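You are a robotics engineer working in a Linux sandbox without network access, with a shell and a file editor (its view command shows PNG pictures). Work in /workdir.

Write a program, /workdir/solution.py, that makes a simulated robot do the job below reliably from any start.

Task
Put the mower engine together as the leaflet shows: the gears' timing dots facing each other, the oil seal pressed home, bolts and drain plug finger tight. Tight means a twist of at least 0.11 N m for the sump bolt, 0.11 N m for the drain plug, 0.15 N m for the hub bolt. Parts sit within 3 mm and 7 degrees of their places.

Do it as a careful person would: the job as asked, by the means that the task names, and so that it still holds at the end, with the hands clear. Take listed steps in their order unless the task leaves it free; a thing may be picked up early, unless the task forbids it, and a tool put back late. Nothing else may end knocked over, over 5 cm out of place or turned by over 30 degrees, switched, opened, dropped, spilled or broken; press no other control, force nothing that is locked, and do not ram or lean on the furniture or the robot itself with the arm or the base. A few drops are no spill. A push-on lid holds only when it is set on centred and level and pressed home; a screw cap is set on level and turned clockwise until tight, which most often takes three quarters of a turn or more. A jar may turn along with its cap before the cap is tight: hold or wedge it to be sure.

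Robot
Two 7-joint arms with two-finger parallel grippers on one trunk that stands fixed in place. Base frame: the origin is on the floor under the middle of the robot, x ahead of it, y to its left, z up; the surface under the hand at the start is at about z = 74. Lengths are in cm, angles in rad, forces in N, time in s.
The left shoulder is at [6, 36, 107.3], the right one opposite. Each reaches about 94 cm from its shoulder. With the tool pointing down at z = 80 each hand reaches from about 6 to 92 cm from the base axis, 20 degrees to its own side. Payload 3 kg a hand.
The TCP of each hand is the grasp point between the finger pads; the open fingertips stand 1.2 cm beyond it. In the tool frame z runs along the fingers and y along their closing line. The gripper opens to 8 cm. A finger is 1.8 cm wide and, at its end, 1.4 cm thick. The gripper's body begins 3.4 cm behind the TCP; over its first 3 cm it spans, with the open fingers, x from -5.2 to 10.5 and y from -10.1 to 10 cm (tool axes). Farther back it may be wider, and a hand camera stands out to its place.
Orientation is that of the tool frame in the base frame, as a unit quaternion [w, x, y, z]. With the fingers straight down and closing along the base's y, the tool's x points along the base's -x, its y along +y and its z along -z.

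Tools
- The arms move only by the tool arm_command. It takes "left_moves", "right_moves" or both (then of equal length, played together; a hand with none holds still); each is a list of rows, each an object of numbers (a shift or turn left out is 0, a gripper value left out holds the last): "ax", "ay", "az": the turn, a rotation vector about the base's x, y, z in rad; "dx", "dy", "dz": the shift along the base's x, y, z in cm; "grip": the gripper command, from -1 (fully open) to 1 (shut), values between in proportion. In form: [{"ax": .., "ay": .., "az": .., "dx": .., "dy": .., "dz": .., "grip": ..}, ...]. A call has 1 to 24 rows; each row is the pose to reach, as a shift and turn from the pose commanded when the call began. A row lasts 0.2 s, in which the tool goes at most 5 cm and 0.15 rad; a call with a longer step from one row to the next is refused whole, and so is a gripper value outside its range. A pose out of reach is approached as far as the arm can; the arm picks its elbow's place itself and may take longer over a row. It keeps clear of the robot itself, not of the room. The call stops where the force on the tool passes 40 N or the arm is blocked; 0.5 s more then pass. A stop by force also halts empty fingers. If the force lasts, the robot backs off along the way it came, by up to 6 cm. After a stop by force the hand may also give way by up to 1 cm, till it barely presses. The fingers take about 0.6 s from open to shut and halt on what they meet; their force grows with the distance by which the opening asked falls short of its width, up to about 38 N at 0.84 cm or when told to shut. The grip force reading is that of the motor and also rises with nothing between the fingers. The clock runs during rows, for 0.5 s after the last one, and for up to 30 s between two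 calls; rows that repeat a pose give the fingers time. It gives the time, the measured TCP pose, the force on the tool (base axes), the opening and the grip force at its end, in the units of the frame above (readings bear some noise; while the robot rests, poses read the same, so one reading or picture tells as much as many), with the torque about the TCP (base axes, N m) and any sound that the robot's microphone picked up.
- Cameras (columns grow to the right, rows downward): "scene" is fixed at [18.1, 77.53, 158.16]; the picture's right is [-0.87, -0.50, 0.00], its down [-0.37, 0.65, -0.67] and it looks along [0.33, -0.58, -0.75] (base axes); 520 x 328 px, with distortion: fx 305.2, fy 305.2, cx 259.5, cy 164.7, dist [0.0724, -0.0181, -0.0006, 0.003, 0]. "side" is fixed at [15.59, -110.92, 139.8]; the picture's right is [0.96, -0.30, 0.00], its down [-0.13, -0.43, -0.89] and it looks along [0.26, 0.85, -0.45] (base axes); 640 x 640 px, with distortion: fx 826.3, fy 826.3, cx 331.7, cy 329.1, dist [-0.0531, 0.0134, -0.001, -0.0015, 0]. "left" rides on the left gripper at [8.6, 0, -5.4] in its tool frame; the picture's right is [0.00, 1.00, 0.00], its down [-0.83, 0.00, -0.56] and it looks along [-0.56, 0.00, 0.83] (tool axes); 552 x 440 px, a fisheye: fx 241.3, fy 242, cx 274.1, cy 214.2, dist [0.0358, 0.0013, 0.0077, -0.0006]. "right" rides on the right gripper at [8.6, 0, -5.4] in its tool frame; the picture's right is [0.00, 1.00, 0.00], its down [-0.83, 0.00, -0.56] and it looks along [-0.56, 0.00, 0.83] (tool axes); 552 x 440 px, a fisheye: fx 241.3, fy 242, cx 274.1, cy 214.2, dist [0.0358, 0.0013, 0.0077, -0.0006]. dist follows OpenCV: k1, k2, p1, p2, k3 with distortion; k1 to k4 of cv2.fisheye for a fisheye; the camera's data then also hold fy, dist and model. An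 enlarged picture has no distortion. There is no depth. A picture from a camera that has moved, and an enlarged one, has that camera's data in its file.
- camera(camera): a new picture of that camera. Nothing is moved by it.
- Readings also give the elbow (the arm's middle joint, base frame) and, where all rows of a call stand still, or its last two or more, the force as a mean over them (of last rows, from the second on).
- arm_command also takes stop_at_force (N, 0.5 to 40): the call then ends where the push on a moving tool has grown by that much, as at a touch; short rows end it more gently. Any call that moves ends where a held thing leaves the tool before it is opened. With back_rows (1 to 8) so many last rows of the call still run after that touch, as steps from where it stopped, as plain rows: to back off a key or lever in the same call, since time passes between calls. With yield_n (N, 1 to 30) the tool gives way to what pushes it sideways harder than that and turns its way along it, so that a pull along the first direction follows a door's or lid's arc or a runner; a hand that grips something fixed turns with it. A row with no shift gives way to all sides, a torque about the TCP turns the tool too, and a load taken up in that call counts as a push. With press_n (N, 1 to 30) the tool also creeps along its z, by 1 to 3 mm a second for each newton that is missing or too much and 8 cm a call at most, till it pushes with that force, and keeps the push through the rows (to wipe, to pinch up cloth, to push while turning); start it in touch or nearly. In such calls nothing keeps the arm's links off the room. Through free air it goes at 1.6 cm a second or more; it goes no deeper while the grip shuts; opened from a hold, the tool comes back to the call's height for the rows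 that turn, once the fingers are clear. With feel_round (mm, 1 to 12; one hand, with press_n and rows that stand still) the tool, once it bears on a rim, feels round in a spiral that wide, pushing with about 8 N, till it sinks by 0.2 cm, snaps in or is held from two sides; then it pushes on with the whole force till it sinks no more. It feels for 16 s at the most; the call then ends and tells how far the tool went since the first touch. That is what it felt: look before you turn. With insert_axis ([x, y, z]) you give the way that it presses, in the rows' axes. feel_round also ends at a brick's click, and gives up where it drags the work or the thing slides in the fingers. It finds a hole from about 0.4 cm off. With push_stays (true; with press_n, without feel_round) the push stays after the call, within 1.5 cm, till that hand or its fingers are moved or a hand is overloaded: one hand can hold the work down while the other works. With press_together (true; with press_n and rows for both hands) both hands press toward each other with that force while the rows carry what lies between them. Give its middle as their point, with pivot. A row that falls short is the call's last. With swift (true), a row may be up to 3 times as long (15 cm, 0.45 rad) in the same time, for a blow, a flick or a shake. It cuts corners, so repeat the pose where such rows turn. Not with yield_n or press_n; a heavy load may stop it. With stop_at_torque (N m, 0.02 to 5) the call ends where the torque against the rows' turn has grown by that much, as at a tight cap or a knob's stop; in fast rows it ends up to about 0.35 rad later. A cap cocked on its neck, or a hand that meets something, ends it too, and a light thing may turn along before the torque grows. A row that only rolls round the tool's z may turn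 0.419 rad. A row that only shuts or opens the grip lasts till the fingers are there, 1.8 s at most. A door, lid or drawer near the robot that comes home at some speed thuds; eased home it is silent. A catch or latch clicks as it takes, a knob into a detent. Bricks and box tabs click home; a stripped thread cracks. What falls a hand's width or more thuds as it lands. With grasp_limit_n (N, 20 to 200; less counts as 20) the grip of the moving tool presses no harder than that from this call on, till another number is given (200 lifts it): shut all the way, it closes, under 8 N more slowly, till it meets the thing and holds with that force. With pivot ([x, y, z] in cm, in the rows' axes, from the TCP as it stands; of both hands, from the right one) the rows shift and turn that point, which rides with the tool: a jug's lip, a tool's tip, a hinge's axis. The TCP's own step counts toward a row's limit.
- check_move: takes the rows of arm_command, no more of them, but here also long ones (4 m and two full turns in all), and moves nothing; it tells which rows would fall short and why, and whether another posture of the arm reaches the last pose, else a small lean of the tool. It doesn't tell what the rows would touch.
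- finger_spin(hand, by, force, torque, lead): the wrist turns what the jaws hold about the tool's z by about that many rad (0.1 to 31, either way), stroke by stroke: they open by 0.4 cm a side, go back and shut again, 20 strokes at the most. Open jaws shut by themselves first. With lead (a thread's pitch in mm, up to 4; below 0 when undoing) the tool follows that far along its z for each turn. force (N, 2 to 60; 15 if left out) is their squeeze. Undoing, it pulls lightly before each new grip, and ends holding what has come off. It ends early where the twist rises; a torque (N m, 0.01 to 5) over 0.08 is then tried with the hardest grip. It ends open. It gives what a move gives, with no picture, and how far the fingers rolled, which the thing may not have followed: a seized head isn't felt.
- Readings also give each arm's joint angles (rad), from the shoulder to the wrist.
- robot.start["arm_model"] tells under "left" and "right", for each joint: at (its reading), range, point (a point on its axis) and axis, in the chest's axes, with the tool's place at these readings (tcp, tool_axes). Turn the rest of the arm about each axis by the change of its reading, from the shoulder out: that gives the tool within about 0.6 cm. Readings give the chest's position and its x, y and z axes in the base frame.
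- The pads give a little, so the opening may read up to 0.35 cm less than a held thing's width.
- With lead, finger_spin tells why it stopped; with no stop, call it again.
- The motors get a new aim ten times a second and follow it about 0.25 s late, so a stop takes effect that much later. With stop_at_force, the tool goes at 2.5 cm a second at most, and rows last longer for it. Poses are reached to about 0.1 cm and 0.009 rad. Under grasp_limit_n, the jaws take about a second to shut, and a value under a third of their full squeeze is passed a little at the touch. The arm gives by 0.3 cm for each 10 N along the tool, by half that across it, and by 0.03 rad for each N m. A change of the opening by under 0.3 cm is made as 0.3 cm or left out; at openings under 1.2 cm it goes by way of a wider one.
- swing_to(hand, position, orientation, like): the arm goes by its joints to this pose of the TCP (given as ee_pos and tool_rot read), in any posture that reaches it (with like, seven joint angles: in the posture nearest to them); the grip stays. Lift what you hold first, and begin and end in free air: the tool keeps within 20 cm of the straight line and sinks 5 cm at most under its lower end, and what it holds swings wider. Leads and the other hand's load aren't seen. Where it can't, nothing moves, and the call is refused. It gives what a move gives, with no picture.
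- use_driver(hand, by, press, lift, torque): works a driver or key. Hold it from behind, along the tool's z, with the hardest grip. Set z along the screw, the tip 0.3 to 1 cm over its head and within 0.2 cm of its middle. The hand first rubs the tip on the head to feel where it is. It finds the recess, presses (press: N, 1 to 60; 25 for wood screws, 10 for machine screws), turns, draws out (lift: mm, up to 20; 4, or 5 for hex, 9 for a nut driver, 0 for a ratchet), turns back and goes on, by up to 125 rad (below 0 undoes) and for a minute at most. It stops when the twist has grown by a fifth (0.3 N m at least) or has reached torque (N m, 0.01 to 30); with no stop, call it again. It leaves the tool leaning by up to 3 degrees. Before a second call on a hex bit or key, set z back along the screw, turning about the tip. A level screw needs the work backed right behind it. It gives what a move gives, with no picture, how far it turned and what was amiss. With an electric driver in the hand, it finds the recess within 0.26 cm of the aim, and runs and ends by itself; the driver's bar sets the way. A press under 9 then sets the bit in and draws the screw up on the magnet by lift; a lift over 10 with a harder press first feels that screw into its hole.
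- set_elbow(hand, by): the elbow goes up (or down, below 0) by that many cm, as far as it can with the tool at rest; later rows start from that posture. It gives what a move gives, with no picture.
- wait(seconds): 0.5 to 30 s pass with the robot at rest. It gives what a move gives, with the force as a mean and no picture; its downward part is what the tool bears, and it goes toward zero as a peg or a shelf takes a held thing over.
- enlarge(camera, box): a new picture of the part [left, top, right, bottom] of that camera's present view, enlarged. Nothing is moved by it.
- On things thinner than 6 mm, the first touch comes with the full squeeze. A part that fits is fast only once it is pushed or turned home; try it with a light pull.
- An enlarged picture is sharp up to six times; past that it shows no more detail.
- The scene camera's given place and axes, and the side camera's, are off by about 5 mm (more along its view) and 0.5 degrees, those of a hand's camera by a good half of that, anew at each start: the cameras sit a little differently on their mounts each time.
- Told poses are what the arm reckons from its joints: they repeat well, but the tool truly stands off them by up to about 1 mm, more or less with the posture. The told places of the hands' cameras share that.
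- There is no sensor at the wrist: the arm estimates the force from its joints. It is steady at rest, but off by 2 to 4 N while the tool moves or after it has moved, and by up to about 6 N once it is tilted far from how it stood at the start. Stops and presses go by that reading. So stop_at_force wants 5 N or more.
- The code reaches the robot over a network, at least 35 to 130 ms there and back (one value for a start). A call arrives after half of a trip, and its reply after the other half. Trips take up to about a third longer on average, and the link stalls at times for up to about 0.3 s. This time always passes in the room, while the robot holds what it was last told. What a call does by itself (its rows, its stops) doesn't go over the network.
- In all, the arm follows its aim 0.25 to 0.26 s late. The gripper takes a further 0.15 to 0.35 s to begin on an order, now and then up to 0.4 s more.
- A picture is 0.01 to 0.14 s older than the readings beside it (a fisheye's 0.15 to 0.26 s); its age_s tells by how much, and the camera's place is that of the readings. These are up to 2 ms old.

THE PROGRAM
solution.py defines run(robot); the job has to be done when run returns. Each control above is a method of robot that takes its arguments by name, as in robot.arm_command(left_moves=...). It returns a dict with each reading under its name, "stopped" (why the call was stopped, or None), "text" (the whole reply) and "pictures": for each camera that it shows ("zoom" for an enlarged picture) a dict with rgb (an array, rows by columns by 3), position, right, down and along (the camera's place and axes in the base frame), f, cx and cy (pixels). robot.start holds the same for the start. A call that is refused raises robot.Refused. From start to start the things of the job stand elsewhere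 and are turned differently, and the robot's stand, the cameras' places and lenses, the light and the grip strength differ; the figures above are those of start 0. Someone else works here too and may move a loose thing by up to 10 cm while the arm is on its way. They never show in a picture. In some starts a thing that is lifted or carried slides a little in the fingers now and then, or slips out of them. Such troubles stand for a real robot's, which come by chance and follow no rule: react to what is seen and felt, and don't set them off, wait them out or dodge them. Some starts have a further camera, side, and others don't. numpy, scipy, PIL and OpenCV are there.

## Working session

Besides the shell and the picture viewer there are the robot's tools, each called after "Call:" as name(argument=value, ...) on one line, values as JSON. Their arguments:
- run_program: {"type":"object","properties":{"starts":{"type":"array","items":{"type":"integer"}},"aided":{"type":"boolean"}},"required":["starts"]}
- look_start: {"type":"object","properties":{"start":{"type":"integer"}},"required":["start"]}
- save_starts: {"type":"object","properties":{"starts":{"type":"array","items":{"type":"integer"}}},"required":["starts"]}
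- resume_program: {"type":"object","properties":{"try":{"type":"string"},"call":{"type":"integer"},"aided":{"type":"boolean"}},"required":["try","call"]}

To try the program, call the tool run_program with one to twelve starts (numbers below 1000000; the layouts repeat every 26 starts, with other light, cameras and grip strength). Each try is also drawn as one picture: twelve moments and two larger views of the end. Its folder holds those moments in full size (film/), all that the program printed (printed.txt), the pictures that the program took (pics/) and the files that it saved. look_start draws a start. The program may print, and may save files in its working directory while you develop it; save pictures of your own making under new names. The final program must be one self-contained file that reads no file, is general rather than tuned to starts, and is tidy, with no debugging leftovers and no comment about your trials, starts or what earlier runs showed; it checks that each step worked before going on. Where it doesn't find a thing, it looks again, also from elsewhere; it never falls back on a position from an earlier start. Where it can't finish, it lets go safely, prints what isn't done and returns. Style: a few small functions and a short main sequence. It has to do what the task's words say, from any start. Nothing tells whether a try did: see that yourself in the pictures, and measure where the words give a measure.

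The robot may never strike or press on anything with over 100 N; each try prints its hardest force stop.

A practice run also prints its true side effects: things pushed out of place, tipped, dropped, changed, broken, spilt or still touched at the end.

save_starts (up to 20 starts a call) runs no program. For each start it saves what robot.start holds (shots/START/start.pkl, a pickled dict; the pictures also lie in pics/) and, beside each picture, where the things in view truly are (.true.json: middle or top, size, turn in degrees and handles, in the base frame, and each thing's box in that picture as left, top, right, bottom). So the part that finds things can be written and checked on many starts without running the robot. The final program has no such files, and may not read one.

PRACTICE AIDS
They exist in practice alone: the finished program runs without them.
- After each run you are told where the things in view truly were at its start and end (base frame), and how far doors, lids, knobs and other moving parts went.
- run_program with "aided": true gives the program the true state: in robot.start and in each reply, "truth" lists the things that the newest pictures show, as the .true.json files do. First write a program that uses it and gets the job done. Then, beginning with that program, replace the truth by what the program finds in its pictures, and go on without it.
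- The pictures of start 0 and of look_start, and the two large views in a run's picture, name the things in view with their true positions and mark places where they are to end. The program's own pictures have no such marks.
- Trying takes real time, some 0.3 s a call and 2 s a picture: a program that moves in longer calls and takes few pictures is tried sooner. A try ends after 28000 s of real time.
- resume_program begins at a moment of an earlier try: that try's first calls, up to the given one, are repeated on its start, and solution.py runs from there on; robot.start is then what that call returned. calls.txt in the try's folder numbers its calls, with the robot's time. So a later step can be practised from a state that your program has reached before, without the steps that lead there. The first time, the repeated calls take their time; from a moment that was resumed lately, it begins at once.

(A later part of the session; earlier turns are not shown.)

```bash
cd /workdir && cat src/e_planning.py
```

```text
# ------------------------------------------------------------------------------------- planning

BENCH_LEVEL, CRUISE = 74, 34
Fit = collections.namedtuple('Fit', 'seats mouth tips width drop spins play', defaults=(24, .8))
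FITS = {  # where a part sits and first meets the engine; how it is gripped, and how far it may slide down by itself
    'crank gear': Fit([(0, 0, 7)], 18.15, 1.28, 3.1, 6, 1),
    'camshaft': Fit([(*CAM, 2.4)], 4.1, 6.2, 1.44, .3, 1),
    'strainer': Fit([(*STRAINER, 5.8)], 7.22, 1.9, 2, .3),
    'governor gear': Fit([(*GOVERNOR, 7)], 10, 1.3, 1.6, .6, 16),
    'washer': Fit([(0, 0, 9.2)], 18.15, .05, 3.8, 6),
    'spool': Fit([(*GOVERNOR, 9.05)], 10, .45, 1.3, .4),
    'dowel': Fit([(*at, 6.8) for at in DOWEL_HOLES], 8, 1.45, 1, .2),
    'gasket': Fit([(0, 0, 8)], 9.2, -.7, .87, .95, 1),
    'cover': Fit([(0, 0, 8.12)], 16.6, 3.5, 4.36, .3, 1),
    'sump bolt': Fit([(*at, 7.72) for at in BOLT_HOLES], 11.1, 4.5, 1.25, 2.2, 24, 1.2),
    'drain plug': Fit([(*DRAIN, 11.2)], 11.6, 1.45, 1.7, .2, 6),
    'seal': Fit([(0, 0, 18.1)], 18.15, .05, 3.38, .2),
    'pulley': Fit([(0, 0, 13.9)], 18.15, .6, 4.8, 1),
    'hub': Fit([(0, 0, 15.7)], 18.15, 1.9, 5.2, .3),
    'hub bolt': Fit([(0, 0, 17.6)], 18.9, 2.65, 1.6, .6),
}
THREADED = ('sump bolt', 'drain plug', 'hub bolt')
GASKET_GRIPS, COVER_WEIGHT = [(-7.88, .3), (-7.86, 1.2), (5.07, 2.5)], (-1.6, 2.4, 0)
Grasps = collections.namedtuple('Grasps', 'tools cost width opening')
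Plan = collections.namedtuple('Plan', 'cost hand grasp width opening fetch_joints seat seat_joints')


class Thing:
    """A part, a fixture or an unknown obstacle, and where it is."""

    def __init__(self, kind, frame, model=None):
        self.kind, self.frame, self.model = kind, frame, model or MODELS[kind]
        self.seated = False

    @property
    def place(self):
        return self.frame[:3, 3]

    @property
    def middle(self):
        return carry(self.frame, self.model.height / 2 * Z)

    @property
    def lying(self):
        return tilt_of(self.frame) > .6

    @property
    def round(self):
        return FITS[self.kind].spins == 24 and self.kind not in THREADED

    def rolls(self, frame):
        """The frame with each turn that a hexagon head may have."""
        return frame @ spins(60)[range(-5, 5) if self.kind in THREADED else [0]]

    def blocks(self):
        """Upright prisms from the floor up that cover the thing."""
        lean = math.sin(tilt_of(self.frame))
        for prism in self.model.prisms:
            ends = carry(self.frame, [(x, y, z) for x, y, _ in prism.circles for z in (prism.low, prism.high)])
            radii = np.repeat(prism.circles[:, 2], 2) + .1 * isinstance(prism, Gear)
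            circles = np.c_[ends[:, :2], radii][::1 if lean > .1 else 2]
            yield Prism(circles, 0, (ends[:, 2] + lean * radii).max(), None if lean > .1 else prism.wall)

    def corners(self, margin):
        """Points round the thing, to aim a picture at."""
        middles = carry(self.frame, [(x, y, z) for prism in self.model.prisms for x, y, _ in prism.circles
                                     for z in (prism.low, prism.high)])
        radii = np.array([r for prism in self.model.prisms for r in prism.circles[:, 2] for _ in range(2)])
        ways = np.r_[np.eye(3), -np.eye(3)] @ self.frame[:3, :3].T
        reach = radii[:, None] * [1, 1, 0, 1, 1, 0] + margin
        return (middles[:, None] + reach[..., None] * ways).reshape(-1, 3)


@functools.cache
def hand_skin(opening):
    """Points on the hand, each with the room that it needs."""
    pads = Model(fingers(opening)).skin(.35)
    return np.r_[np.c_[pads, np.where(pads[:, 2] > -1, .03, .12)], np.c_[BODY_SKIN, np.full(len(BODY_SKIN), .3)]]


def sides(blocks, points, reach):
    """For each block near the points: the block, which points, and their level distance from it."""
    low, high = points.min(0) - reach, points.max(0) + reach
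    for block in blocks:
        if block.high > low[2] and (abs(np.clip(block.middle, low[:2], high[:2]) - block.middle) < block.radius).all():
            near = np.flatnonzero(points[:, 2] < block.high + reach)
            near = near[(abs(points[near, :2] - block.middle) < block.radius + reach).all(1)]
            side = block.beside(points[near])
            yield block, near, np.maximum(side, -side - block.wall) if block.wall else side


def crowding(blocks, points, room):
    """A cost for each set of points: it grows as they near the blocks, and is inf where one lacks its room."""
    count, size = points.shape[:2]
    points, cost = points.reshape(-1, 3), np.zeros(count)
    for block, near, side in sides(blocks, points, 2 + room.max()):
        above, gaps = points[near, 2] - block.high, np.full(count, 9.)
        np.minimum.at(gaps, near // size, np.hypot(np.maximum(side, 0), np.maximum(above, 0)) - room[near % size])
        cost += np.where(gaps < 0, np.inf, np.exp(-abs(gaps) / .4))
    return cost


def lift_needed(blocks, points, room):
    """How far each set of points has to rise for every point to have its room above the blocks."""
    count, size = points.shape[:2]
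    points, lift = points.reshape(-1, 3), np.zeros(count)
    for block, near, side in sides(blocks, points, room.max()):
        need = room[near % size]
        np.maximum.at(lift, near // size, (side < need) * (block.high + need - points[near, 2]))
    return lift


def spread(tools, points):
    return points[:, :3] @ tools[:, :3, :3].mT + tools[:, None, :3, 3]


def raised(frames, lifts):
    frames = frames.copy()
    frames[..., 2, 3] += lifts
    return frames


def spins(count):
    return np.array([flat(0, 0, 0, k * 2 * math.pi / count) for k in range(count)])


def upright_grasp(tips, tilt):
    """The tool over the z axis, leaning about its closing line, with its lowest corner at a height."""
    low, aside = 1.2 * math.cos(tilt) + .9 * abs(math.sin(tilt)), 1.2 * abs(math.sin(tilt)) - .9 * math.cos(tilt)
    return pose((math.copysign(max(aside, 0), tilt), 0, tips + low), turn(tilt * Y)) @ DOWN


def standing_grasps(thing):
    fit = FITS[thing.kind]
    for tilt in np.radians([0, 15, -15, 30, -30, 40, -40, 50, -50]):
        grasp = upright_grasp(fit.tips, tilt)
        if thing.kind == 'gasket':
            tools = np.array([flat(*at, 0, side * math.pi / 2) @ grasp for at in GASKET_GRIPS for side in (-1, 1)])
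        else:
            tools = spins(6 if thing.kind == 'drain plug' else 24) @ grasp
        sag = .6 * abs(tools[:, :3, 1] @ np.cross(COVER_WEIGHT, Z)) * (thing.kind == 'cover')
        yield Grasps(tools, 2 * abs(tilt) + sag, fit.width, fit.width + .9)


def lying_grasps(thing, floor):
    """Grasps of a bolt, by its shank or its head, that leave its tip free."""
    shank, flange = thing.model.prisms[1:3]
    local = inv(flat(*thing.place[:2], floor + .08, heading(thing.frame[:3, 2]))) @ thing.frame
    crest, face = carry(local, (0, 0, flange.low))[0] - flange.radius * local[2, 2], carry(local, (0, 0, flange.high))
    for lean in np.radians([50, 40, 30, 15, 0]):
        grasps = upright_grasp(0, lean) @ spins(2)
        corner = carry(grasps[0], (-.9, 0, 1.2))[0]
        if shank.high > 4:
            x = crest - .2 - corner - (2 * flange.radius - .2) * math.tan(lean)
            yield Grasps(inv(local) @ flat(x, 0) @ grasps, 2 * abs(lean - .4), 2 * shank.radius, 2 * shank.radius + .9)
        if lean:
            x, z = face[0] + .1 + 1.8 * math.cos(lean) - corner, max(0, face[2] - 1.8 * math.sin(lean))
            width = FITS[thing.kind].width
            yield Grasps(inv(local) @ flat(x, 0, z) @ grasps, 1.5 + 2 * abs(lean - .6), width, width + .9)


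def rough_grasps(thing, floor):
    """Grasps from all sides of a lying thing, good enough to shift it."""
    skin, length = carry(thing.frame, thing.model.skin(.2)), thing.model.height
    ways = np.r_[grid([.2, .5, .8, 1, 1.2], range(-45, 46, 15), range(-45, 46, 15), [0, 180]),
                 grid([.5], [90], range(-40, 41, 20), [0, 180])]
    share, (skew, lean, flip) = ways[:, 0], np.radians(ways[:, 1:]).T
    tools = np.array([flat(*carry(thing.frame, length * at * Z)[:2], floor + .08, heading(thing.frame[:3, 2]) + yaw)
                      @ upright_grasp(0, tilt) for at, yaw, tilt in zip(share, skew + flip, lean)])
    x, y, z = np.moveaxis(spread(inv(tools), skin), -1, 0)
    between = (abs(x) < 1.05) & (z < 1.35)
    low, high = np.where(between, y, 9).min(1), np.where(between, y, -9).max(1)
    tools[:, :3, 3] += tools[:, :3, 1] * ((low + high) / 2)[:, None]
    openings = np.ceil((high - low + .55) / .3) * .3
    covered = ((abs(x) < .8) & (z < 1.1) & (z > -.6)).sum(1)
    costs = 3 * abs(np.sin(2 * skew)) + abs(lean) + 2 * abs(share - .5) + 60 / (covered + 1)
    for opening in np.unique(openings[(covered > 15) & (openings < 8)]):
        some = (covered > 15) & (openings == opening)
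        yield Grasps(inv(thing.frame) @ tools[some], costs[some], None, opening)


class Scene:
    """What is known of the bench, and the hands that work on it."""

    def __init__(self, hands):
        self.hands, self.things, self.level = hands, [], BENCH_LEVEL
        self.bench = self.case = self.bare = None
        self.just_seen, self.setbacks, self.chance = False, 0, np.random.default_rng(0)

    def place_engine(self, bench):
        self.bench, self.level, self.case = bench, bench[2, 3], Thing('case', bench, CASE)
        self.things = [self.case, Thing('racks', bench, RACKS)]

    def loose(self, *kinds):
        return [thing for thing in self.things if thing.kind in (kinds or FITS) and not thing.seated]

    def seats(self, kind):
        """The seats for a kind of part that are still empty."""
        seats = [self.bench @ flat(*at) for at in FITS[kind].seats]
        return [seat for seat in seats if not any(
            thing.kind == kind and thing.seated and norm((thing.frame - seat)[:2, 3]) < 1 for thing in self.things)]

    def whim(self, size=None):
        """Random costs that grow with the setbacks, so that a failed way isn't just tried again."""
        return max(0, self.setbacks - 1) * self.chance.random(size)

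    def blocks(self, but=None):
        top = box(-200, 200, -200, 200, 0, self.level)
        return [top, *(block for thing in self.things if thing is not but for block in thing.blocks())]

    def screens(self, but=None):
        return [(thing.model, thing.frame) for thing in self.things if thing is not but]

    def floor(self, point):
        """The height of what a loose thing at this point rests on."""
        return self.level + PLATE.high * (PLATE.beside(carry(inv(self.bench), point)) < .3)

    def reach(self, hand, tools, costs, blocks):
        """Adds the arm's strain to the costs of tool poses; gives the postures at cruising height too."""
        costs, joints, open_ones = costs.copy(), np.zeros((len(tools), 7)), np.flatnonzero(np.isfinite(costs))
        if len(open_ones):
            tools = tools[open_ones]
            low, strain = hand.arm.postures(tools)
            halfway, between = hand.arm.solve(raised(tools, self.level + 14 - tools[:, 2, 3]), low, 12)
            joints[open_ones], above = hand.arm.solve(raised(tools, self.level + CRUISE - tools[:, 2, 3]), halfway, 20)
            balls = hand.arm.balls(low)
            costs[open_ones] += strain + (between + above) / 2 + crowding(blocks, balls, np.full(balls.shape[1], 6.))
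        return costs, joints

    def releases(self, tools, fit, blocks):
        """The lowest free tool poses above these, and their costs."""
        skin = hand_skin(fit.width + fit.play)
        lifts = lift_needed(blocks, spread(tools, skin), skin[:, 3] + .1)
        tools = raised(tools, lifts)
        cost = crowding(blocks, spread(tools, skin), skin[:, 3]) + .3 * lifts + 3 * np.maximum(0, -tools[:, 2, 0] - .3)
        return tools, np.where(lifts > fit.drop, np.inf, cost)

    def fetches(self, thing, anyhow=False):
        """For each hand and each set of grasps: what they cost, and the postures above them."""
        blocks = self.blocks(thing if thing.lying else None)
        floor = self.floor(thing.middle)
        families = (rough_grasps if anyhow else lying_grasps)(thing, floor) if thing.lying else standing_grasps(thing)
        for grasps in families:
            tools, skin = thing.frame @ grasps.tools, hand_skin(grasps.opening)
            crowd = grasps.cost + crowding(blocks, spread(tools, skin), skin[:, 3])
            for hand in self.hands:
                yield hand, grasps, *self.reach(hand, tools, crowd + self.whim() + self.whim(len(tools)), blocks)

    def plan(self, thing, seat):
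        """The best way for one hand to bring a thing to a seat, or None."""
        fit, blocks, best = FITS[thing.kind], self.blocks(thing), Plan(np.inf, *[None] * 7)
        for hand, grasps, fetch, joints in self.fetches(thing):
            if fetch.min() < best.cost:
                count = len(fetch) if fit.spins == 1 else 2 if thing.lying else 1
                some = np.repeat([k for k in fetch.argsort()[:count] if fetch[k] < best.cost], fit.spins)
                tools = seat @ np.tile(spins(fit.spins), (len(some) // fit.spins, 1, 1)) @ grasps.tools[some]
                tools, cost = self.releases(tools, fit, blocks)
                cost, end_joints = self.reach(hand, tools, cost + fetch[some], blocks)
                k = cost.argmin()
                if cost[k] < best.cost:
                    grasp = grasps.tools[some[k]]
                    best = Plan(cost[k], hand, grasp, *grasps[2:], joints[some[k]], tools[k] @ inv(grasp), end_joints[k])
        return best if best.hand else None

    def plan_upright(self, tips, opening, sweep=0):
        """The best hand, pose and posture with the fingertips at a point and room to turn clockwise by sweep."""
        tools, skin, blocks = pose(tips + 1.2 * Z) @ spins(36) @ DOWN, hand_skin(opening), self.blocks()
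        crowd, options = crowding(blocks, spread(tools, skin), skin[:, 3]), []
        windows = (np.arange(36)[:, None] - np.arange(-1, math.ceil(sweep / rad(10)) + 1)) % 36
        for hand in self.hands:
            costs, joints = self.reach(hand, tools, crowd, blocks)
            jumps = abs(np.diff(joints[windows], axis=1)).max((1, 2)) > .6
            costs = np.where(jumps, np.inf, costs[windows].max(1) + costs[windows].mean(1))
            k = costs.argmin()
            options.append((costs[k] + .3 * (abs(hand.tool[1, 3]) > 55), hand, tools[k], joints[k]))
        cost, *way = min(options, key=lambda option: option[0])
        if cost == np.inf:
            raise Trouble('no hand gets there')
        return way

    def plan_turning(self, tips, opening):
        """As plan_upright, with the widest stroke that there is room for."""
        for sweep in np.radians([120, 100, 80, 60, 40]):
            with contextlib.suppress(Trouble):
                return *self.plan_upright(tips, opening, sweep - rad(10)), sweep
        raise Trouble('no hand has room to turn')

    def clearings(self, thing):
        """Spots of bare bench top, the roomiest and handiest first."""
        spots = self.bare
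        room = np.min([block.beside(spots) + 4 * (block.high < self.level + 4) for block in self.blocks(thing)[1:]], 0)
        worth = 2 * np.minimum(room, thing.model.radius + 11) - .08 * norm(spots - thing.place, axis=1)
        worth -= .15 * abs(spots[:, 0] - 52) + .1 * abs(spots[:, 1])
        chosen = []
        for spot in spots[np.argsort(-worth)]:
            if len(chosen) < 5 and all(norm(spot - other) > 9 for other in chosen):
                chosen.append(spot)
        return chosen

    def plan_shift(self, thing, seat):
        """A way to set a thing down at a place from where it can be brought to its seat, or None."""
        options = sorted(((cost, hand, grasps.tools[k], *grasps[2:], joints[k])
                          for hand, grasps, costs, joints in self.fetches(thing, True)
                          for k, cost in enumerate(costs) if cost == costs.min() < np.inf), key=lambda way: way[0])
        start, blocks = thing.frame, self.blocks(thing)
        foot = pose((*thing.middle[:2], self.floor(thing.middle) if thing.lying else thing.place[2]))
        for cost, hand, grasp, width, opening, joints in options[:3]:
            for spot in self.clearings(thing):
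                frames, skin = pose(spot) @ spins(12) @ inv(foot) @ start, hand_skin(opening + .5)
                tools = frames @ grasp
                costs, ends = self.reach(hand, tools, crowding(blocks, spread(tools, skin), skin[:, 3]), blocks)
                for k in np.argsort(costs + abs(ends - joints).max(1) / 4)[:min(3, np.isfinite(costs).sum())]:
                    thing.frame = frames[k]
                    onward, thing.frame = self.plan(thing, seat), start
                    if onward:
                        return Plan(cost + onward.cost, hand, grasp, width, opening, joints, frames[k], ends[k])
        return None
```

```bash
cd /workdir && cat src/f_handling.py src/g_survey.py
```

```text
# ------------------------------------------------------------------------------------- handling

DOTS = {'crank gear': (np.array([0, 1.75, 1.2]), (0, 1, -1)), 'camshaft': (np.array([0, -3.05, 5.8]), (1, 1, 1))}


def rise(scene, hand):
    gap = scene.level + CRUISE - hand.tool[2, 3]
    if gap > 1:
        lifts = np.minimum([.4, 1, 2, 3.5, 6, *range(9, int(gap) + 8, 4)], gap)
        hand.send(np.outer(lifts[:np.argmax(lifts) + 1], [0, 0, 1, 0, 0, 0]))


def cruise(scene, hand, goal, joints):
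    """Swing to a pose high above the bench; in stages, if the arm can't do it at once."""
    try:
        arrived = hand.swing(goal, joints)
    except Trouble:
        postures = np.linspace(hand.reading('joint angles'), joints, 5)[1:]
        tools = hand.arm.forward(postures)[0]
        tools[:, 2, 3], tools[-1] = np.maximum(tools[:, 2, 3], scene.level + CRUISE), goal
        arrived = all(map(hand.swing, tools, hand.arm.solve(tools, postures)[0]))
    if not arrived:
        raise Trouble('the arm was stopped on its way')


def park(scene, hand):
    goal = pose((30, math.copysign(62, hand.arm.shoulder[1]), scene.level + CRUISE + 4)) @ DOWN
    if norm(goal[:3, 3] - hand.tool[:3, 3]) > 3:
        rise(scene, hand)
        cruise(scene, hand, goal, hand.arm.postures(goal[None])[0][0])


def fly(scene, hand, tool, joints):
    """Bring a hand to cruising height above a pose; the other hand makes room first."""
    rise(scene, hand)
    for other in scene.hands:
        if other is not hand:
            park(scene, other)
    cruise(scene, hand, raised(tool, scene.level + CRUISE - tool[2, 3]), joints)


def lower(scene, hand, goal, opening=None, last=0.):
    """Down to a pose: briskly through free air, guarded near things and over the last stretch."""
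    skin = hand_skin(round(hand.opening, 1))
    brisk = max(last, scene.level + 11 - goal[2, 3], lift_needed(scene.blocks(), spread(goal[None], skin), skin[:, 3] + 2)[0])
    if hand.tool[2, 3] > goal[2, 3] + brisk + 1:
        hand.move(raised(goal, brisk), stride=4, grip=opening)
    elif opening:
        hand.grip(opening)
    if norm(goal[:3, 3] - hand.tool[:3, 3]) > .15 and hand.creep(goal) > .3:
        raise Trouble('the hand met something on its way down')


def locate(scene, thing, views, span=1., sweep=None):
    """Fit a resting thing to the pictures, within span of its known place; returns the share of edges that fit."""
    model, screens, centre = thing.model, scene.screens(thing), (0, 0, thing.model.height / 2)
    sweep = sweep or min(.3, span / model.radius / 4 * (1 + 2 * thing.lying))
    angles = np.linspace(-sweep, sweep, max(7, int(sweep / .05))) if thing.lying or not thing.round else [0]
    frames = [turned(thing.frame, angle * Z, carry(thing.frame, centre)) for angle in angles]
    steps = np.linspace(-span, span, 21)
    frame = likeliest(model, views, frames, grid(steps, steps, [0]), span / 10, screens, .03 / span)
    if thing.kind in THREADED:
        frame = likeliest(model, views, thing.rolls(frame), grid(*[steps[9:12]] * 2, [0]), span / 10, screens)
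    spin, reach = .08 * (not thing.round), max(.12, span / 6)
    if thing.lying:
        axes, middle = laid(frame)[:3, [2, 1, 0]], carry(frame, centre)
        rest = flat(0, 0, scene.floor(middle), heading(frame[:3, 2])) @ model.on_side @ inv(laid(frame)) @ frame
        rest = shifted(rest, (middle - carry(rest, centre)) * [1, 1, 0])
        frame, share = refine(model, views, frame, (.2, .2, .15, spin, .05, .05), reach, screens, axes, centre)
        rest, other = refine(model, views, rest, (.2, .2, .01, spin, 0, .05), reach + .1, screens, axes, centre)
        frame, share = laid(rest if other > share - .08 else frame), max(share, other)
    else:
        frame, share = refine(model, views, frame, (.2, .2, .05, 0, 0, spin), reach, screens)
    thing.frame = frame if share > .35 else thing.frame
    return share


def read_dot(scene, thing, views):
    """Turn a gear's frame by whole teeth to where its timing dot shows; returns whether that is clear."""
    dot, weights = DOTS[thing.kind]
    frames = thing.frame @ spins(next(prism.count for prism in thing.model.prisms if isinstance(prism, Gear)))
    points, contrast = spread(frames, dot + grid(*[(-.07, .07)] * 2, [0])), 0
    for view in views:
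        seen = view.sees(points.mean(1) + .1 * Z, scene.screens())
        tone = view.sample(view.pixels(points)).mean(1) @ weights
        steps = [np.where(seen & np.roll(seen, k), tone - np.roll(tone, k), np.nan) for k in (-2, -1, 1, 2)]
        contrast += abs(np.ma.median(np.ma.masked_invalid(steps), axis=0).filled(0)) * view.scale(thing.place)
    second, best = np.argsort(contrast)[-2:]
    clear = contrast[best] > 1.6 * contrast[second]
    thing.frame = frames[best * clear]
    return clear


def ferry(scene, hand, thing, grasp, goal, joints):
    """Carry the held thing to above a tool pose, as low as the things on the way allow."""
    start, end = hand.reading('joint angles'), hand.arm.solve(goal[None], joints[None])[0][0]
    legs = math.ceil(max(norm(goal[:3, 3] - hand.tool[:3, 3]) / 9, abs(end - start).max() / .5))
    postures = np.linspace(start, end, 6 * legs + 1)
    tools = hand.arm.forward(postures)[0]
    tools[0], tools[-1] = hand.aim, goal
    tools[:-1, 2, 3] = hand.aim[2, 3]
    points = np.r_[hand_skin(round(hand.opening, 1))[:, :3], carry(inv(grasp), thing.model.skin(.8))]
    balls = hand.arm.balls(hand.arm.solve(tools, postures)[0])
    blocks = [box(-200, 200, -200, 200, 0, scene.level + 4), *scene.blocks()]
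    lifts = np.maximum(lift_needed(blocks, spread(tools, points), np.full(len(points), 1.8)),
                       lift_needed(blocks, balls, np.full(balls.shape[1], 6.)))
    heights = np.maximum.accumulate(tools[:, 2, 3] + lifts)[[*range(6, len(tools), 6), -1]]
    tools = raised(tools[::6], heights - tools[::6, 2, 3])
    postures = hand.arm.solve(tools, postures[::6])[0]
    if not (hand.move(tools[0], stride=1) and all(map(hand.swing, tools[1:], postures[1:]))):
        raise Trouble(f'the {thing.kind} slipped out')


def regard(scene, hand, thing, grasp):
    """Look at the held thing; returns the tool's true pose in the thing's frame."""
    across = unit(grasp[:, 1] * [1, 1, 0, 0])
    squash = np.eye(4) - np.outer(across, across) * (thing.kind == 'seal') * (1 - (hand.opening + .05) / FITS['seal'].width)
    thing.frame, model = hand.tool @ inv(grasp) @ squash, thing.model
    view, screens, centre = hand.look(thing.corners(.8)), scene.screens(), grasp[:3, 3]
    views = [view.reddened() if thing.kind == 'gasket' else view]
    side, up = hand.tool[:3, 1], thing.frame[:3, 2]
    axes, spin = np.c_[unit(np.cross(side, up)), side, up], .06 * (not thing.round)

    def fitted(frame, tilt, handicap):
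        slack = (.15, .06, .1, .4 * tilt, tilt, spin)
        frame, share = refine(model, views, frame, slack, .15 + model.radius * tilt, screens, axes, centre)
        return share - handicap, frame

    shifts = grid(np.linspace(-.3, .3, 7), np.linspace(-.15, .15, 5), (-.1, 0, .1)) @ axes.T
    near = likeliest(model, views, thing.rolls(thing.frame), shifts, .1, screens, .2)
    fits = [fitted(near, 0, 0), fitted(near, .06, .06)]
    if max(fit[0] for fit in fits) < .7:
        turns = grid([0], np.linspace(-.3, .3, 9), np.linspace(-.18, .18, 9) if model.radius > 5 else [0]) @ axes.T
        frames = [turned(frame, vector, hand.tool[:3, 3]) for vector in turns for frame in thing.rolls(thing.frame)]
        shifts = grid(np.linspace(-.6, .6, 9), [0], np.linspace(-1.2, .3, 11)) @ axes.T
        fits.append(fitted(likeliest(model, views, frames, shifts, .15 + model.radius / 50, screens), .06, .1))
    share, frame = max(fits, key=lambda fit: fit[0])
    thing.frame = frame @ inv(squash)
    if share < .35:
        raise Trouble(f'the {thing.kind} is not seen in the hand')
    return inv(thing.frame) @ hand.tool


def sight_case(scene, hand, near, held=()):
    """How far from its known place this hand sees the engine round a point, and the pictures."""
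    views = [hand.look(), hand.look(near + 4 * grid((-1, 1), (-1, 1), (0,)))]
    target = next((thing for thing in scene.things if thing.kind == 'cover' and thing.seated), scene.case)
    screens = scene.screens(target) + [(thing.model, thing.frame) for thing in held]
    shifts = grid(*[np.linspace(-.4, .4, 11)] * 2, (-.12, 0, .12))
    frame = likeliest(target.model, views, [target.frame], shifts, .08, screens, .1)
    frame, share = refine(target.model, views, frame, (.1, .1, .06, 0, 0, 0), .12, screens)
    return (frame[:3, 3] - target.place) * (share > .3), views


# --------------------------------------------------------------------------------------- survey

def vantage(scene, hands, eye, points, tilts=(0, 15), height=CRUISE):
    """Take a picture of the points from about above eye, with the hand that gets there most easily."""
    options = []
    for hand in hands:
        ways = grid(tilts, range(0, 360, 30), (0, 7, 14))
        back = unit(hand.arm.shoulder[:2] + (45, 0) - eye[:2])
        tools = np.array([pose(axes=turn(rad(yaw) * Z) @ turn(rad(tilt) * Y)) @ DOWN for tilt, yaw, _ in ways])
        tools[:, :2, 3] = eye[:2] + ways[:, 2:] * back - (tools @ hand.camera)[:, :2, 3]
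        tools[:, 2, 3] = scene.level + height
        framed = np.array([hand.framed(hand.view_from(tool).pixels(points)).mean() for tool in tools])
        costs, joints = scene.reach(hand, tools, 10 * (1 - framed) + ways[:, 2] / 4, scene.blocks())
        costs += .3 * abs(joints - hand.reading('joint angles')).max(1)
        k = costs.argmin()
        options.append((costs[k] + .8 * (abs(hand.tool[1, 3]) > 55), hand, tools[k], joints[k]))
    cost, hand, tool, joints = min(options, key=lambda option: option[0])
    if cost == np.inf:
        raise Trouble('no hand can look there')
    fly(scene, hand, tool, joints)
    if height < CRUISE or hand.opening < 7.5:
        hand.move(tool, grip=8)
    return hand.look(points)


def ring(middle, radius):
    return middle + radius * spins(12)[:, :3, 0]


def spot_case(views):
    """The bench frame, roughly: the crankcase stands on the largest patch of yellow."""
    xs, ys = np.arange(20, 100, .5), np.arange(-55, 55, .5)
    spots, yellow = grid(xs, ys, [BENCH_LEVEL]), 0
    for view in views:
        red, green, blue = view.sample(view.pixels(spots).reshape(len(xs), -1, 2)).reshape(-1, 3).T
        yellow += (green - blue > np.maximum(.27 * green, 2.5 * abs(red - green))) & view.sees(spots)
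    mass = cv2.GaussianBlur(cv2.blur(np.minimum(yellow, 1).astype('f4').reshape(len(xs), -1), (44, 39)), (0, 0), 6)
    frames = [flat(*spots[mass.argmax()], yaw) @ flat(*-PLATE.middle) for yaw in np.linspace(-.3, .3, 11)]
    frame = likeliest(CASE, views, frames, grid(*[np.linspace(-9, 9, 55)] * 2, (-1, 0, 1)), .33, pull=.005)
    return refine(CASE, views, frame, (.5, .5, .5, 0, 0, .03), .5)


def find_case(scene):
    views = [hand.look() for hand in scene.hands]
    for y in (0, -25, 25, None):
        frame, share = spot_case(views)
        if share > .45:
            return frame
        if y is not None:
            vantage(scene, scene.hands, np.array([45, y]), ring(np.array([55, y, BENCH_LEVEL]), 20))
            views = [min(scene.hands, key=lambda hand: abs(hand.tool[1, 3] - y)).look()]
    raise Trouble('the engine is not in sight')


def fit_mount(views, bench):
    """The bench frame from pictures of the crankcase from several sides; corrects the views' mount."""
    shifts, rows, seen = grid(*[np.linspace(-1.8, 1.8, 25)] * 2, np.linspace(-1.5, 1.5, 5)), [.3 * np.eye(6)[3:]], [0 * Z]
    for view in views:
        frame = likeliest(CASE, [view], [bench], shifts, .2, pull=.01)
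        frame, share = refine(CASE, [view], frame, (.3, .3, .5, 0, 0, .02), .3)
        rows.append(3 * share ** 2 * np.c_[np.eye(3), -view.told[:3, :3]])
        seen.append(3 * share ** 2 * (frame - bench)[:3, 3])
    shift, mount = np.linalg.lstsq(np.concatenate(rows), np.concatenate(seen))[0].reshape(2, 3)
    for view in views:
        view.set_mount(view.mount + np.r_[mount, 0, 0, 0])
    frame, share = refine(CASE, views, shifted(bench, shift), (.5, .5, .5, 0, 0, .02, .3, .3, .5, .008, .008, .008), .3)
    if share < .5:
        raise Trouble('the engine does not show clearly')
    return frame


def pad_offset(view, tool, opening):
    """How far from their true place the camera sees the dark faces of the finger pads."""
    pads = Model([box(side * (opening / 2 + .066), side * (opening / 2 + 1.005), -.5, 1, 0, .75, seen='top')
                  for side in (-1, 1)], .05)
    frame = tool @ pose(axes=np.c_[Y, Z, X])
    near = likeliest(pads, [view], [frame], grid(*[np.linspace(-.4, .4, 17)] * 3), .05, pull=.1)
    seen, share = refine(pads, [view], near, (.2, .2, .2), .12)
    return (seen - frame)[:3, 3] * (share > .6)


def calibrate(scene):
    """Correct the cameras' mounts by the crankcase and the fingers; gives the bench frame and the pictures."""
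    frames, pictures, middle = [], [], carry(scene.bench, (-1, 2, 8))
    for hand in scene.hands:
        views = [vantage(scene, [hand], middle + aside, ring(middle, 11), [tilt], 27)
                 for aside, tilt in (((-17, 0, 0), -10), ((0, 13, 0), 0), ((-2, 0, 0), 35), ((0, -13, 0), 0))]
        frame, whole = fit_mount(views, scene.bench), hand.look()
        for _ in range(5):
            offset = pad_offset(View(whole.lens, views[0].mount), hand.tool, hand.opening)
            views[0].mount[:3] -= offset @ whole.told[:3, :3]
            frame = refine(CASE, views, frame, (.2, .2, .2, 0, 0, .005, 0, 0, 0, .005, .005, .005), .2)[0]
        hand.mount = views[0].mount
        frames.append(frame)
        pictures += views
    return flat(*np.mean(frames, 0)[:3, 3], heading(np.mean(frames, 0)[:3, 0])), pictures


def overview(scene):
    """Pictures of the whole work area; after setbacks they are taken from other places."""
    spots = [(x, y, 0) for y, xs in ((-33, (-4, 16)), (-8, (16, -4)), (16, (-4, 16)), (41, (16, -4))) for x in xs]
    eyes = np.array(spots) * (1.6, 1.2, 0) - (7.6, 0, 0) + np.clip(4 * (scene.whim((8, 3)) - scene.whim((8, 3))), -9, 9)
    return [vantage(scene, scene.hands, eye, ring(spot, 20))
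            for eye, spot in zip(carry(scene.bench, eyes), carry(scene.bench, spots))]
```

```bash
cd /workdir && cat src/h_recognise.py src/z_main.py
```

```text
# ---------------------------------------------------------------------------------- recognition

GREY = (.01, .03)
HUES = {'strainer': (.165, .35), 'washer': (.16, .33), 'sump bolt': (.11, .44), 'spool': (.28, .42),
        'seal': (.265, .12), 'hub': (.61, 0), 'governor gear': (-.245, -.24), 'camshaft': (.064, .167),
        'gasket': (.4, .05)}
HOLDERS = {'washer': [(-13.5, -21.3, 1.4)], 'gasket': [(9.7, -29, 1.2)], 'drain plug': [(-5.97, -37.3, 3.53)],
           'camshaft': [(9, 31.2, .4)]}
ROLLERS = (*THREADED, 'dowel', 'strainer', 'spool')
LEAFLET = Model([box(k, 26.4 - k, -21, 21, 0, min(26.6, 2 * k + 2), seen='') for k in range(13)])


def chart(scene, step):
    """A grid of spots over the bench top."""
    xs, ys = np.arange(-24, 52, step), np.arange(-54, 74, step)
    return carry(scene.bench, grid(xs, ys, [0])).reshape(len(xs), len(ys), 3)


def gather(views, images, points):
    """The pictures' values at the points, one layer for each view; nan where a view doesn't tell."""
    values = np.full((len(views), *points.shape[:-1]), np.nan, 'f4')
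    for layer, view, image in zip(values, views, images):
        pixels = view.pixels(points)
        inside = view.covers(pixels)
        u, v = (pixels[inside] + .5).astype(int).T
        layer[inside] = image[v, u]
    return values


def average(values, axis=0, least=1):
    return np.nansum(values, axis) / np.maximum(np.isfinite(values).sum(axis), least)


def widened(mask, cells):
    size = 2 * math.ceil(cells) + 1
    return cv2.dilate(mask.astype('u1'), cv2.getStructuringElement(cv2.MORPH_ELLIPSE, (size, size))) > 0


def flesh(model, frame):
    """Some points of a resting model that show its own colour from above."""
    if tilt_of(frame) > .6:
        return carry(frame, grid((-.15, .15), (-.15, .15), np.linspace(.3, model.height - .3, 8)))
    points = np.concatenate([rim - out * min(prism.wall or prism.radius, .7) / 2 + prism.high * Z
                             for prism in model.prisms for rim, out in [next(Prism.outlines(prism, .5))]])
    points = points[~model.hides(points + .2 * Z, 500 * Z)] - .05 * Z
    return carry(frame, points[::1 + len(points) // 50])


def resting_poses(kind):
    """The ways that a part may rest, with its middle above the origin."""
    model = MODELS[kind]
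    ways = [(np.eye(4), 60 if model.radius > 5 else 1)] * (kind not in THREADED)
    ways += [(model.on_side, 30)] if kind in ROLLERS else []
    for frame, count in ways:
        yield spins(count) @ shifted(frame, -carry(frame, model.height / 2 * Z) * [1, 1, 0])


class Survey:
    """Pictures of the bench, and what in them is not yet explained."""

    def __init__(self, scene, views):
        self.scene, self.views = scene, views
        self.hidden = [view.outlined(view.screens, .5) for view in views]
        self.spots = chart(scene, .5)
        self.bare = (gather(views, self.masked([view.green for view in views]), self.spots) > 0).any(0)
        self.top = Prism(self.spots[~widened(~self.bare, 2)] * (1, 1, 0), 0, 0)
        self.explain([(Model([prism for prism in model.prisms if prism is not PLATE]), frame)
                      for model, frame in scene.screens()])

    def masked(self, images):
        return [np.where(hidden, np.nan, image) for hidden, image in zip(self.hidden, images)]

    def explain(self, screens, margin=.2):
        self.hidden = [hidden | view.outlined(screens, margin) for view, hidden in zip(self.views, self.hidden)]

    def add(self, thing):
        self.scene.things.append(thing)
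        self.explain([(thing.model, thing.frame)], .2 if thing.kind in MODELS else 1)

    def near(self, point):
        return [view for view in self.views if view.covers(view.pixels(point), 10)]

    def find_leaflet(self):
        """The leaflet stands where a straight edge of its width bounds the bare top."""
        bare = cv2.GaussianBlur(self.bare.astype('f4'), (0, 0), 1)
        outside = np.r_[grid((-1.5, -.5), np.linspace(-21, 21, 15)), grid((.5, 2, 4), (-23, -21.7, 21.7, 23))]
        inside = np.r_[grid((.5, 1.5), np.linspace(-19, 19, 15)), grid((.5, 2, 4), (-20.3, -19, 19, 20.3))]
        places, options = grid(np.arange(12, 44, .5), np.arange(-24, 24, .5)), []
        for yaw in np.radians(np.arange(-30, 31, 1.5)):
            cells = ((places[:, None] + np.r_[outside, inside] @ turn(yaw * Z)[:2, :2].T + (24.25, 54.25)) * 2).astype(int)
            values = bare[tuple(np.moveaxis(np.clip(cells, 0, np.array(bare.shape) - 1), -1, 0))]
            scores = values[:, :len(outside)].mean(1) - values[:, len(outside):].mean(1)
            options.append((scores.max(), flat(*places[scores.argmax()], 0, yaw)))
        score, frame = max(options, key=lambda option: option[0])
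        if score > .35:
            self.add(Thing('leaflet', self.scene.bench @ frame, LEAFLET))

    def sightings(self, kind, images):
        """Poses in which the pictures' colours and edges suggest a part."""
        model = MODELS[kind]
        step = np.clip(model.radius / 8, .3, .7)
        spots = chart(self.scene, step)
        spots[..., 2] = self.scene.floor(spots)
        for frames in resting_poses(kind):
            probe = min(flesh(model, frames[0]), key=lambda point: norm(point[:2]))
            tinted = average(gather(self.views, images, spots + probe[2] * Z)) > .4
            shifts = spots[widened(tinted, norm(probe[:2]) / step)]
            shifts = shifts[self.top.beside(shifts) < 1]
            scores = np.array([average(gather(self.views, images, flesh(model, frame) + shifts[:, None]), (0, 2), 16)
                               for frame in frames])
            some = scores.max(0, initial=0) > .3
            shifts, scores = shifts[some], scores[:, some]
            edges = np.full((len(self.views), *scores.shape), np.nan)
            for layer, view in zip(edges, self.views):
                seen = view.covers(view.pixels(shifts + probe), 10)
                if seen.any():
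                    centre = shifts[seen].mean(0)
                    layer[:, seen] = search(model, [view], pose(centre) @ frames, shifts[seen] - centre, step)
            scores += average(edges)
            for _ in range(3 if model.radius > 3 else 10):
                if scores.max(initial=0) > .6:
                    k, j = np.unravel_index(scores.argmax(), scores.shape)
                    yield shifted(frames[k], shifts[j])
                    scores[:, norm(shifts - shifts[j], axis=1) < max(1.2, model.height / 3)] = 0

    def halo(self, thing, tints):
        """How much the surroundings of a thing have its colour."""
        screens = [(thing.model, thing.frame)]
        return np.concatenate([tint[view.outlined(screens, .8) & ~view.outlined(screens, .35)]
                               for view, tint in zip(self.views, tints)]).mean()

    def confirm(self, thing):
        """Take a close look at a doubtful sighting."""
        view = vantage(self.scene, self.scene.hands, thing.middle, thing.corners(2.5), (0, 15, -15), 27)
        locate(self.scene, thing, [view], 1., math.pi if thing.lying else .2)
        share = locate(self.scene, thing, [view], .3)
        tint = gather([view], [view.likeness(HUES.get(thing.kind, GREY))], flesh(thing.model, thing.frame))
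        return share > .55 and average(tint, None) > .25 and not self.buried(thing)

    def buried(self, thing):
        points = carry(thing.frame, thing.model.skin(.5))
        return np.mean(np.any([model.distance(carry(inv(frame), points)) < -.25 for model, frame in self.scene.screens()], 0)) > .1

    def find(self, kind, former):
        """Add the missing parts of a kind to the scene; they may be in a holder or where they were before."""
        scene, options = self.scene, []
        tints = [view.likeness(HUES.get(kind, GREY)) for view in self.views]
        fresh = self.masked(tints)
        known = former + [scene.bench @ flat(*at) for at in HOLDERS.get(kind, [])]
        for k, frame in enumerate([*known, *self.sightings(kind, fresh)]):
            thing, new = Thing(kind, frame), k >= len(known)
            if views := self.near(thing.middle):
                share = locate(scene, thing, views, .6, .55 if kind == 'drain plug' else .2)
                tint = average(gather(self.views, fresh if new else tints, flesh(thing.model, thing.frame)), None, 16)
                options.append((share * tint ** .5 * (1 - (new and self.halo(thing, tints))), thing, new))
        self.log = sorted(options, key=lambda option: -option[0])
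        doubted = []
        for score, thing, new in self.log:
            others = [other.middle for other in scene.loose(kind) + doubted if other.lying == thing.lying]
            wanted = len(scene.loose(kind)) < len(scene.seats(kind)) and len(doubted) < 5 and score > .2
            if wanted and not (new and self.buried(thing)) and all(norm(thing.middle - at) > 1.1 for at in others):
                if score > (.6 if new else .5) or self.confirm(thing):
                    self.add(thing)
                else:
                    doubted.append(thing)

    def find_rest(self):
        """Whatever else stands on the bench becomes an obstacle, as high as the pictures allow."""
        scene, odd = self.scene, self.masked([~view.green for view in self.views])
        solid = np.array([average(gather(self.views, odd, self.spots + z * Z)) > .9 for z in np.arange(.3, 6, .5)])
        heights = .5 + .5 * np.cumprod(solid, 0).sum(0)
        taken = solid[0] & ~self.bare & (self.top.beside(self.spots) < 0) & (scene.floor(self.spots) == scene.level)
        taken = widened(~widened(~taken, 1), 1)
        tiles = cv2.connectedComponents(taken.astype('u1'))[1] + 1000 * (self.spots[..., :2] // 5 @ (1, 100))
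        for tile in np.unique(tiles[taken]):
            cells = taken & (tiles == tile)
            outline = np.pad(hull(self.spots[cells] * (1, 1, 0), 4), ((0, 0), (0, 1)), constant_values=.4)
            scene.things.append(Thing('obstacle', pose(scene.level * Z), Model([Prism(outline, 0, heights[cells].max(), seen='')])))
        scene.bare = self.spots[::4, ::4][(self.bare & (self.top.beside(self.spots) < -6))[::4, ::4]]


def take_stock(scene, views=()):
    """Look over the whole bench, and note anew where all loose things are."""
    views, former = [*views, *overview(scene)], scene.loose()
    scene.things = [thing for thing in scene.things if thing.seated or thing.kind in ('case', 'racks')]
    survey = Survey(scene, views)
    survey.find_leaflet()
    for kind in sorted(FITS, key=lambda kind: (kind in ('hub bolt', 'dowel'), -MODELS[kind].radius)):
        if scene.seats(kind):
            survey.find(kind, [thing.frame for thing in former if thing.kind == kind])
    for gear in scene.loose(*DOTS):
        read_dot(scene, gear, survey.near(gear.middle))
    survey.find_rest()
    scene.just_seen = True


def check_bench(scene, view):
    """Raise Trouble if the picture shows bare bench top where a loose part should be."""
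    for thing in scene.loose():
        points = flesh(thing.model, thing.frame)
        if view.sees(points, scene.screens(thing)).mean() > .8 and average(gather([view], [view.green], points), None) > .85:
            raise Trouble(f'the {thing.kind} has been moved')


# ----------------------------------------------------------------------------------------- main

def set_up(scene):
    """Find the engine, correct the cameras by it and find the parts."""
    scene.place_engine(find_case(scene))
    bench, views = calibrate(scene)
    scene.place_engine(bench)
    take_stock(scene, views)


def assemble(scene, kind):
    while scene.seats(kind):
        persist(install, scene, kind)
    for seat in FITS[kind].seats if kind in THREADED or kind == 'seal' else ():
        thing = min((thing for thing in scene.things if thing.kind == kind),
                    key=lambda thing: norm(thing.place - carry(scene.bench, seat)))
        persist(tighten if kind in THREADED else press_seal, scene, thing)


def run(robot):
    readings = dict(robot.start)
    scene, to_do = Scene([Hand(robot, name, readings) for name in ('left', 'right')]), list(FITS)
    try:
        persist(set_up, scene)
        while to_do:
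            assemble(scene, to_do[0])
            to_do.pop(0)
        print('Done: the engine is together.')
    except Trouble as trouble:
        print(f'Not done: {", ".join(to_do)} ({trouble}).')
    withdraw(scene)
```

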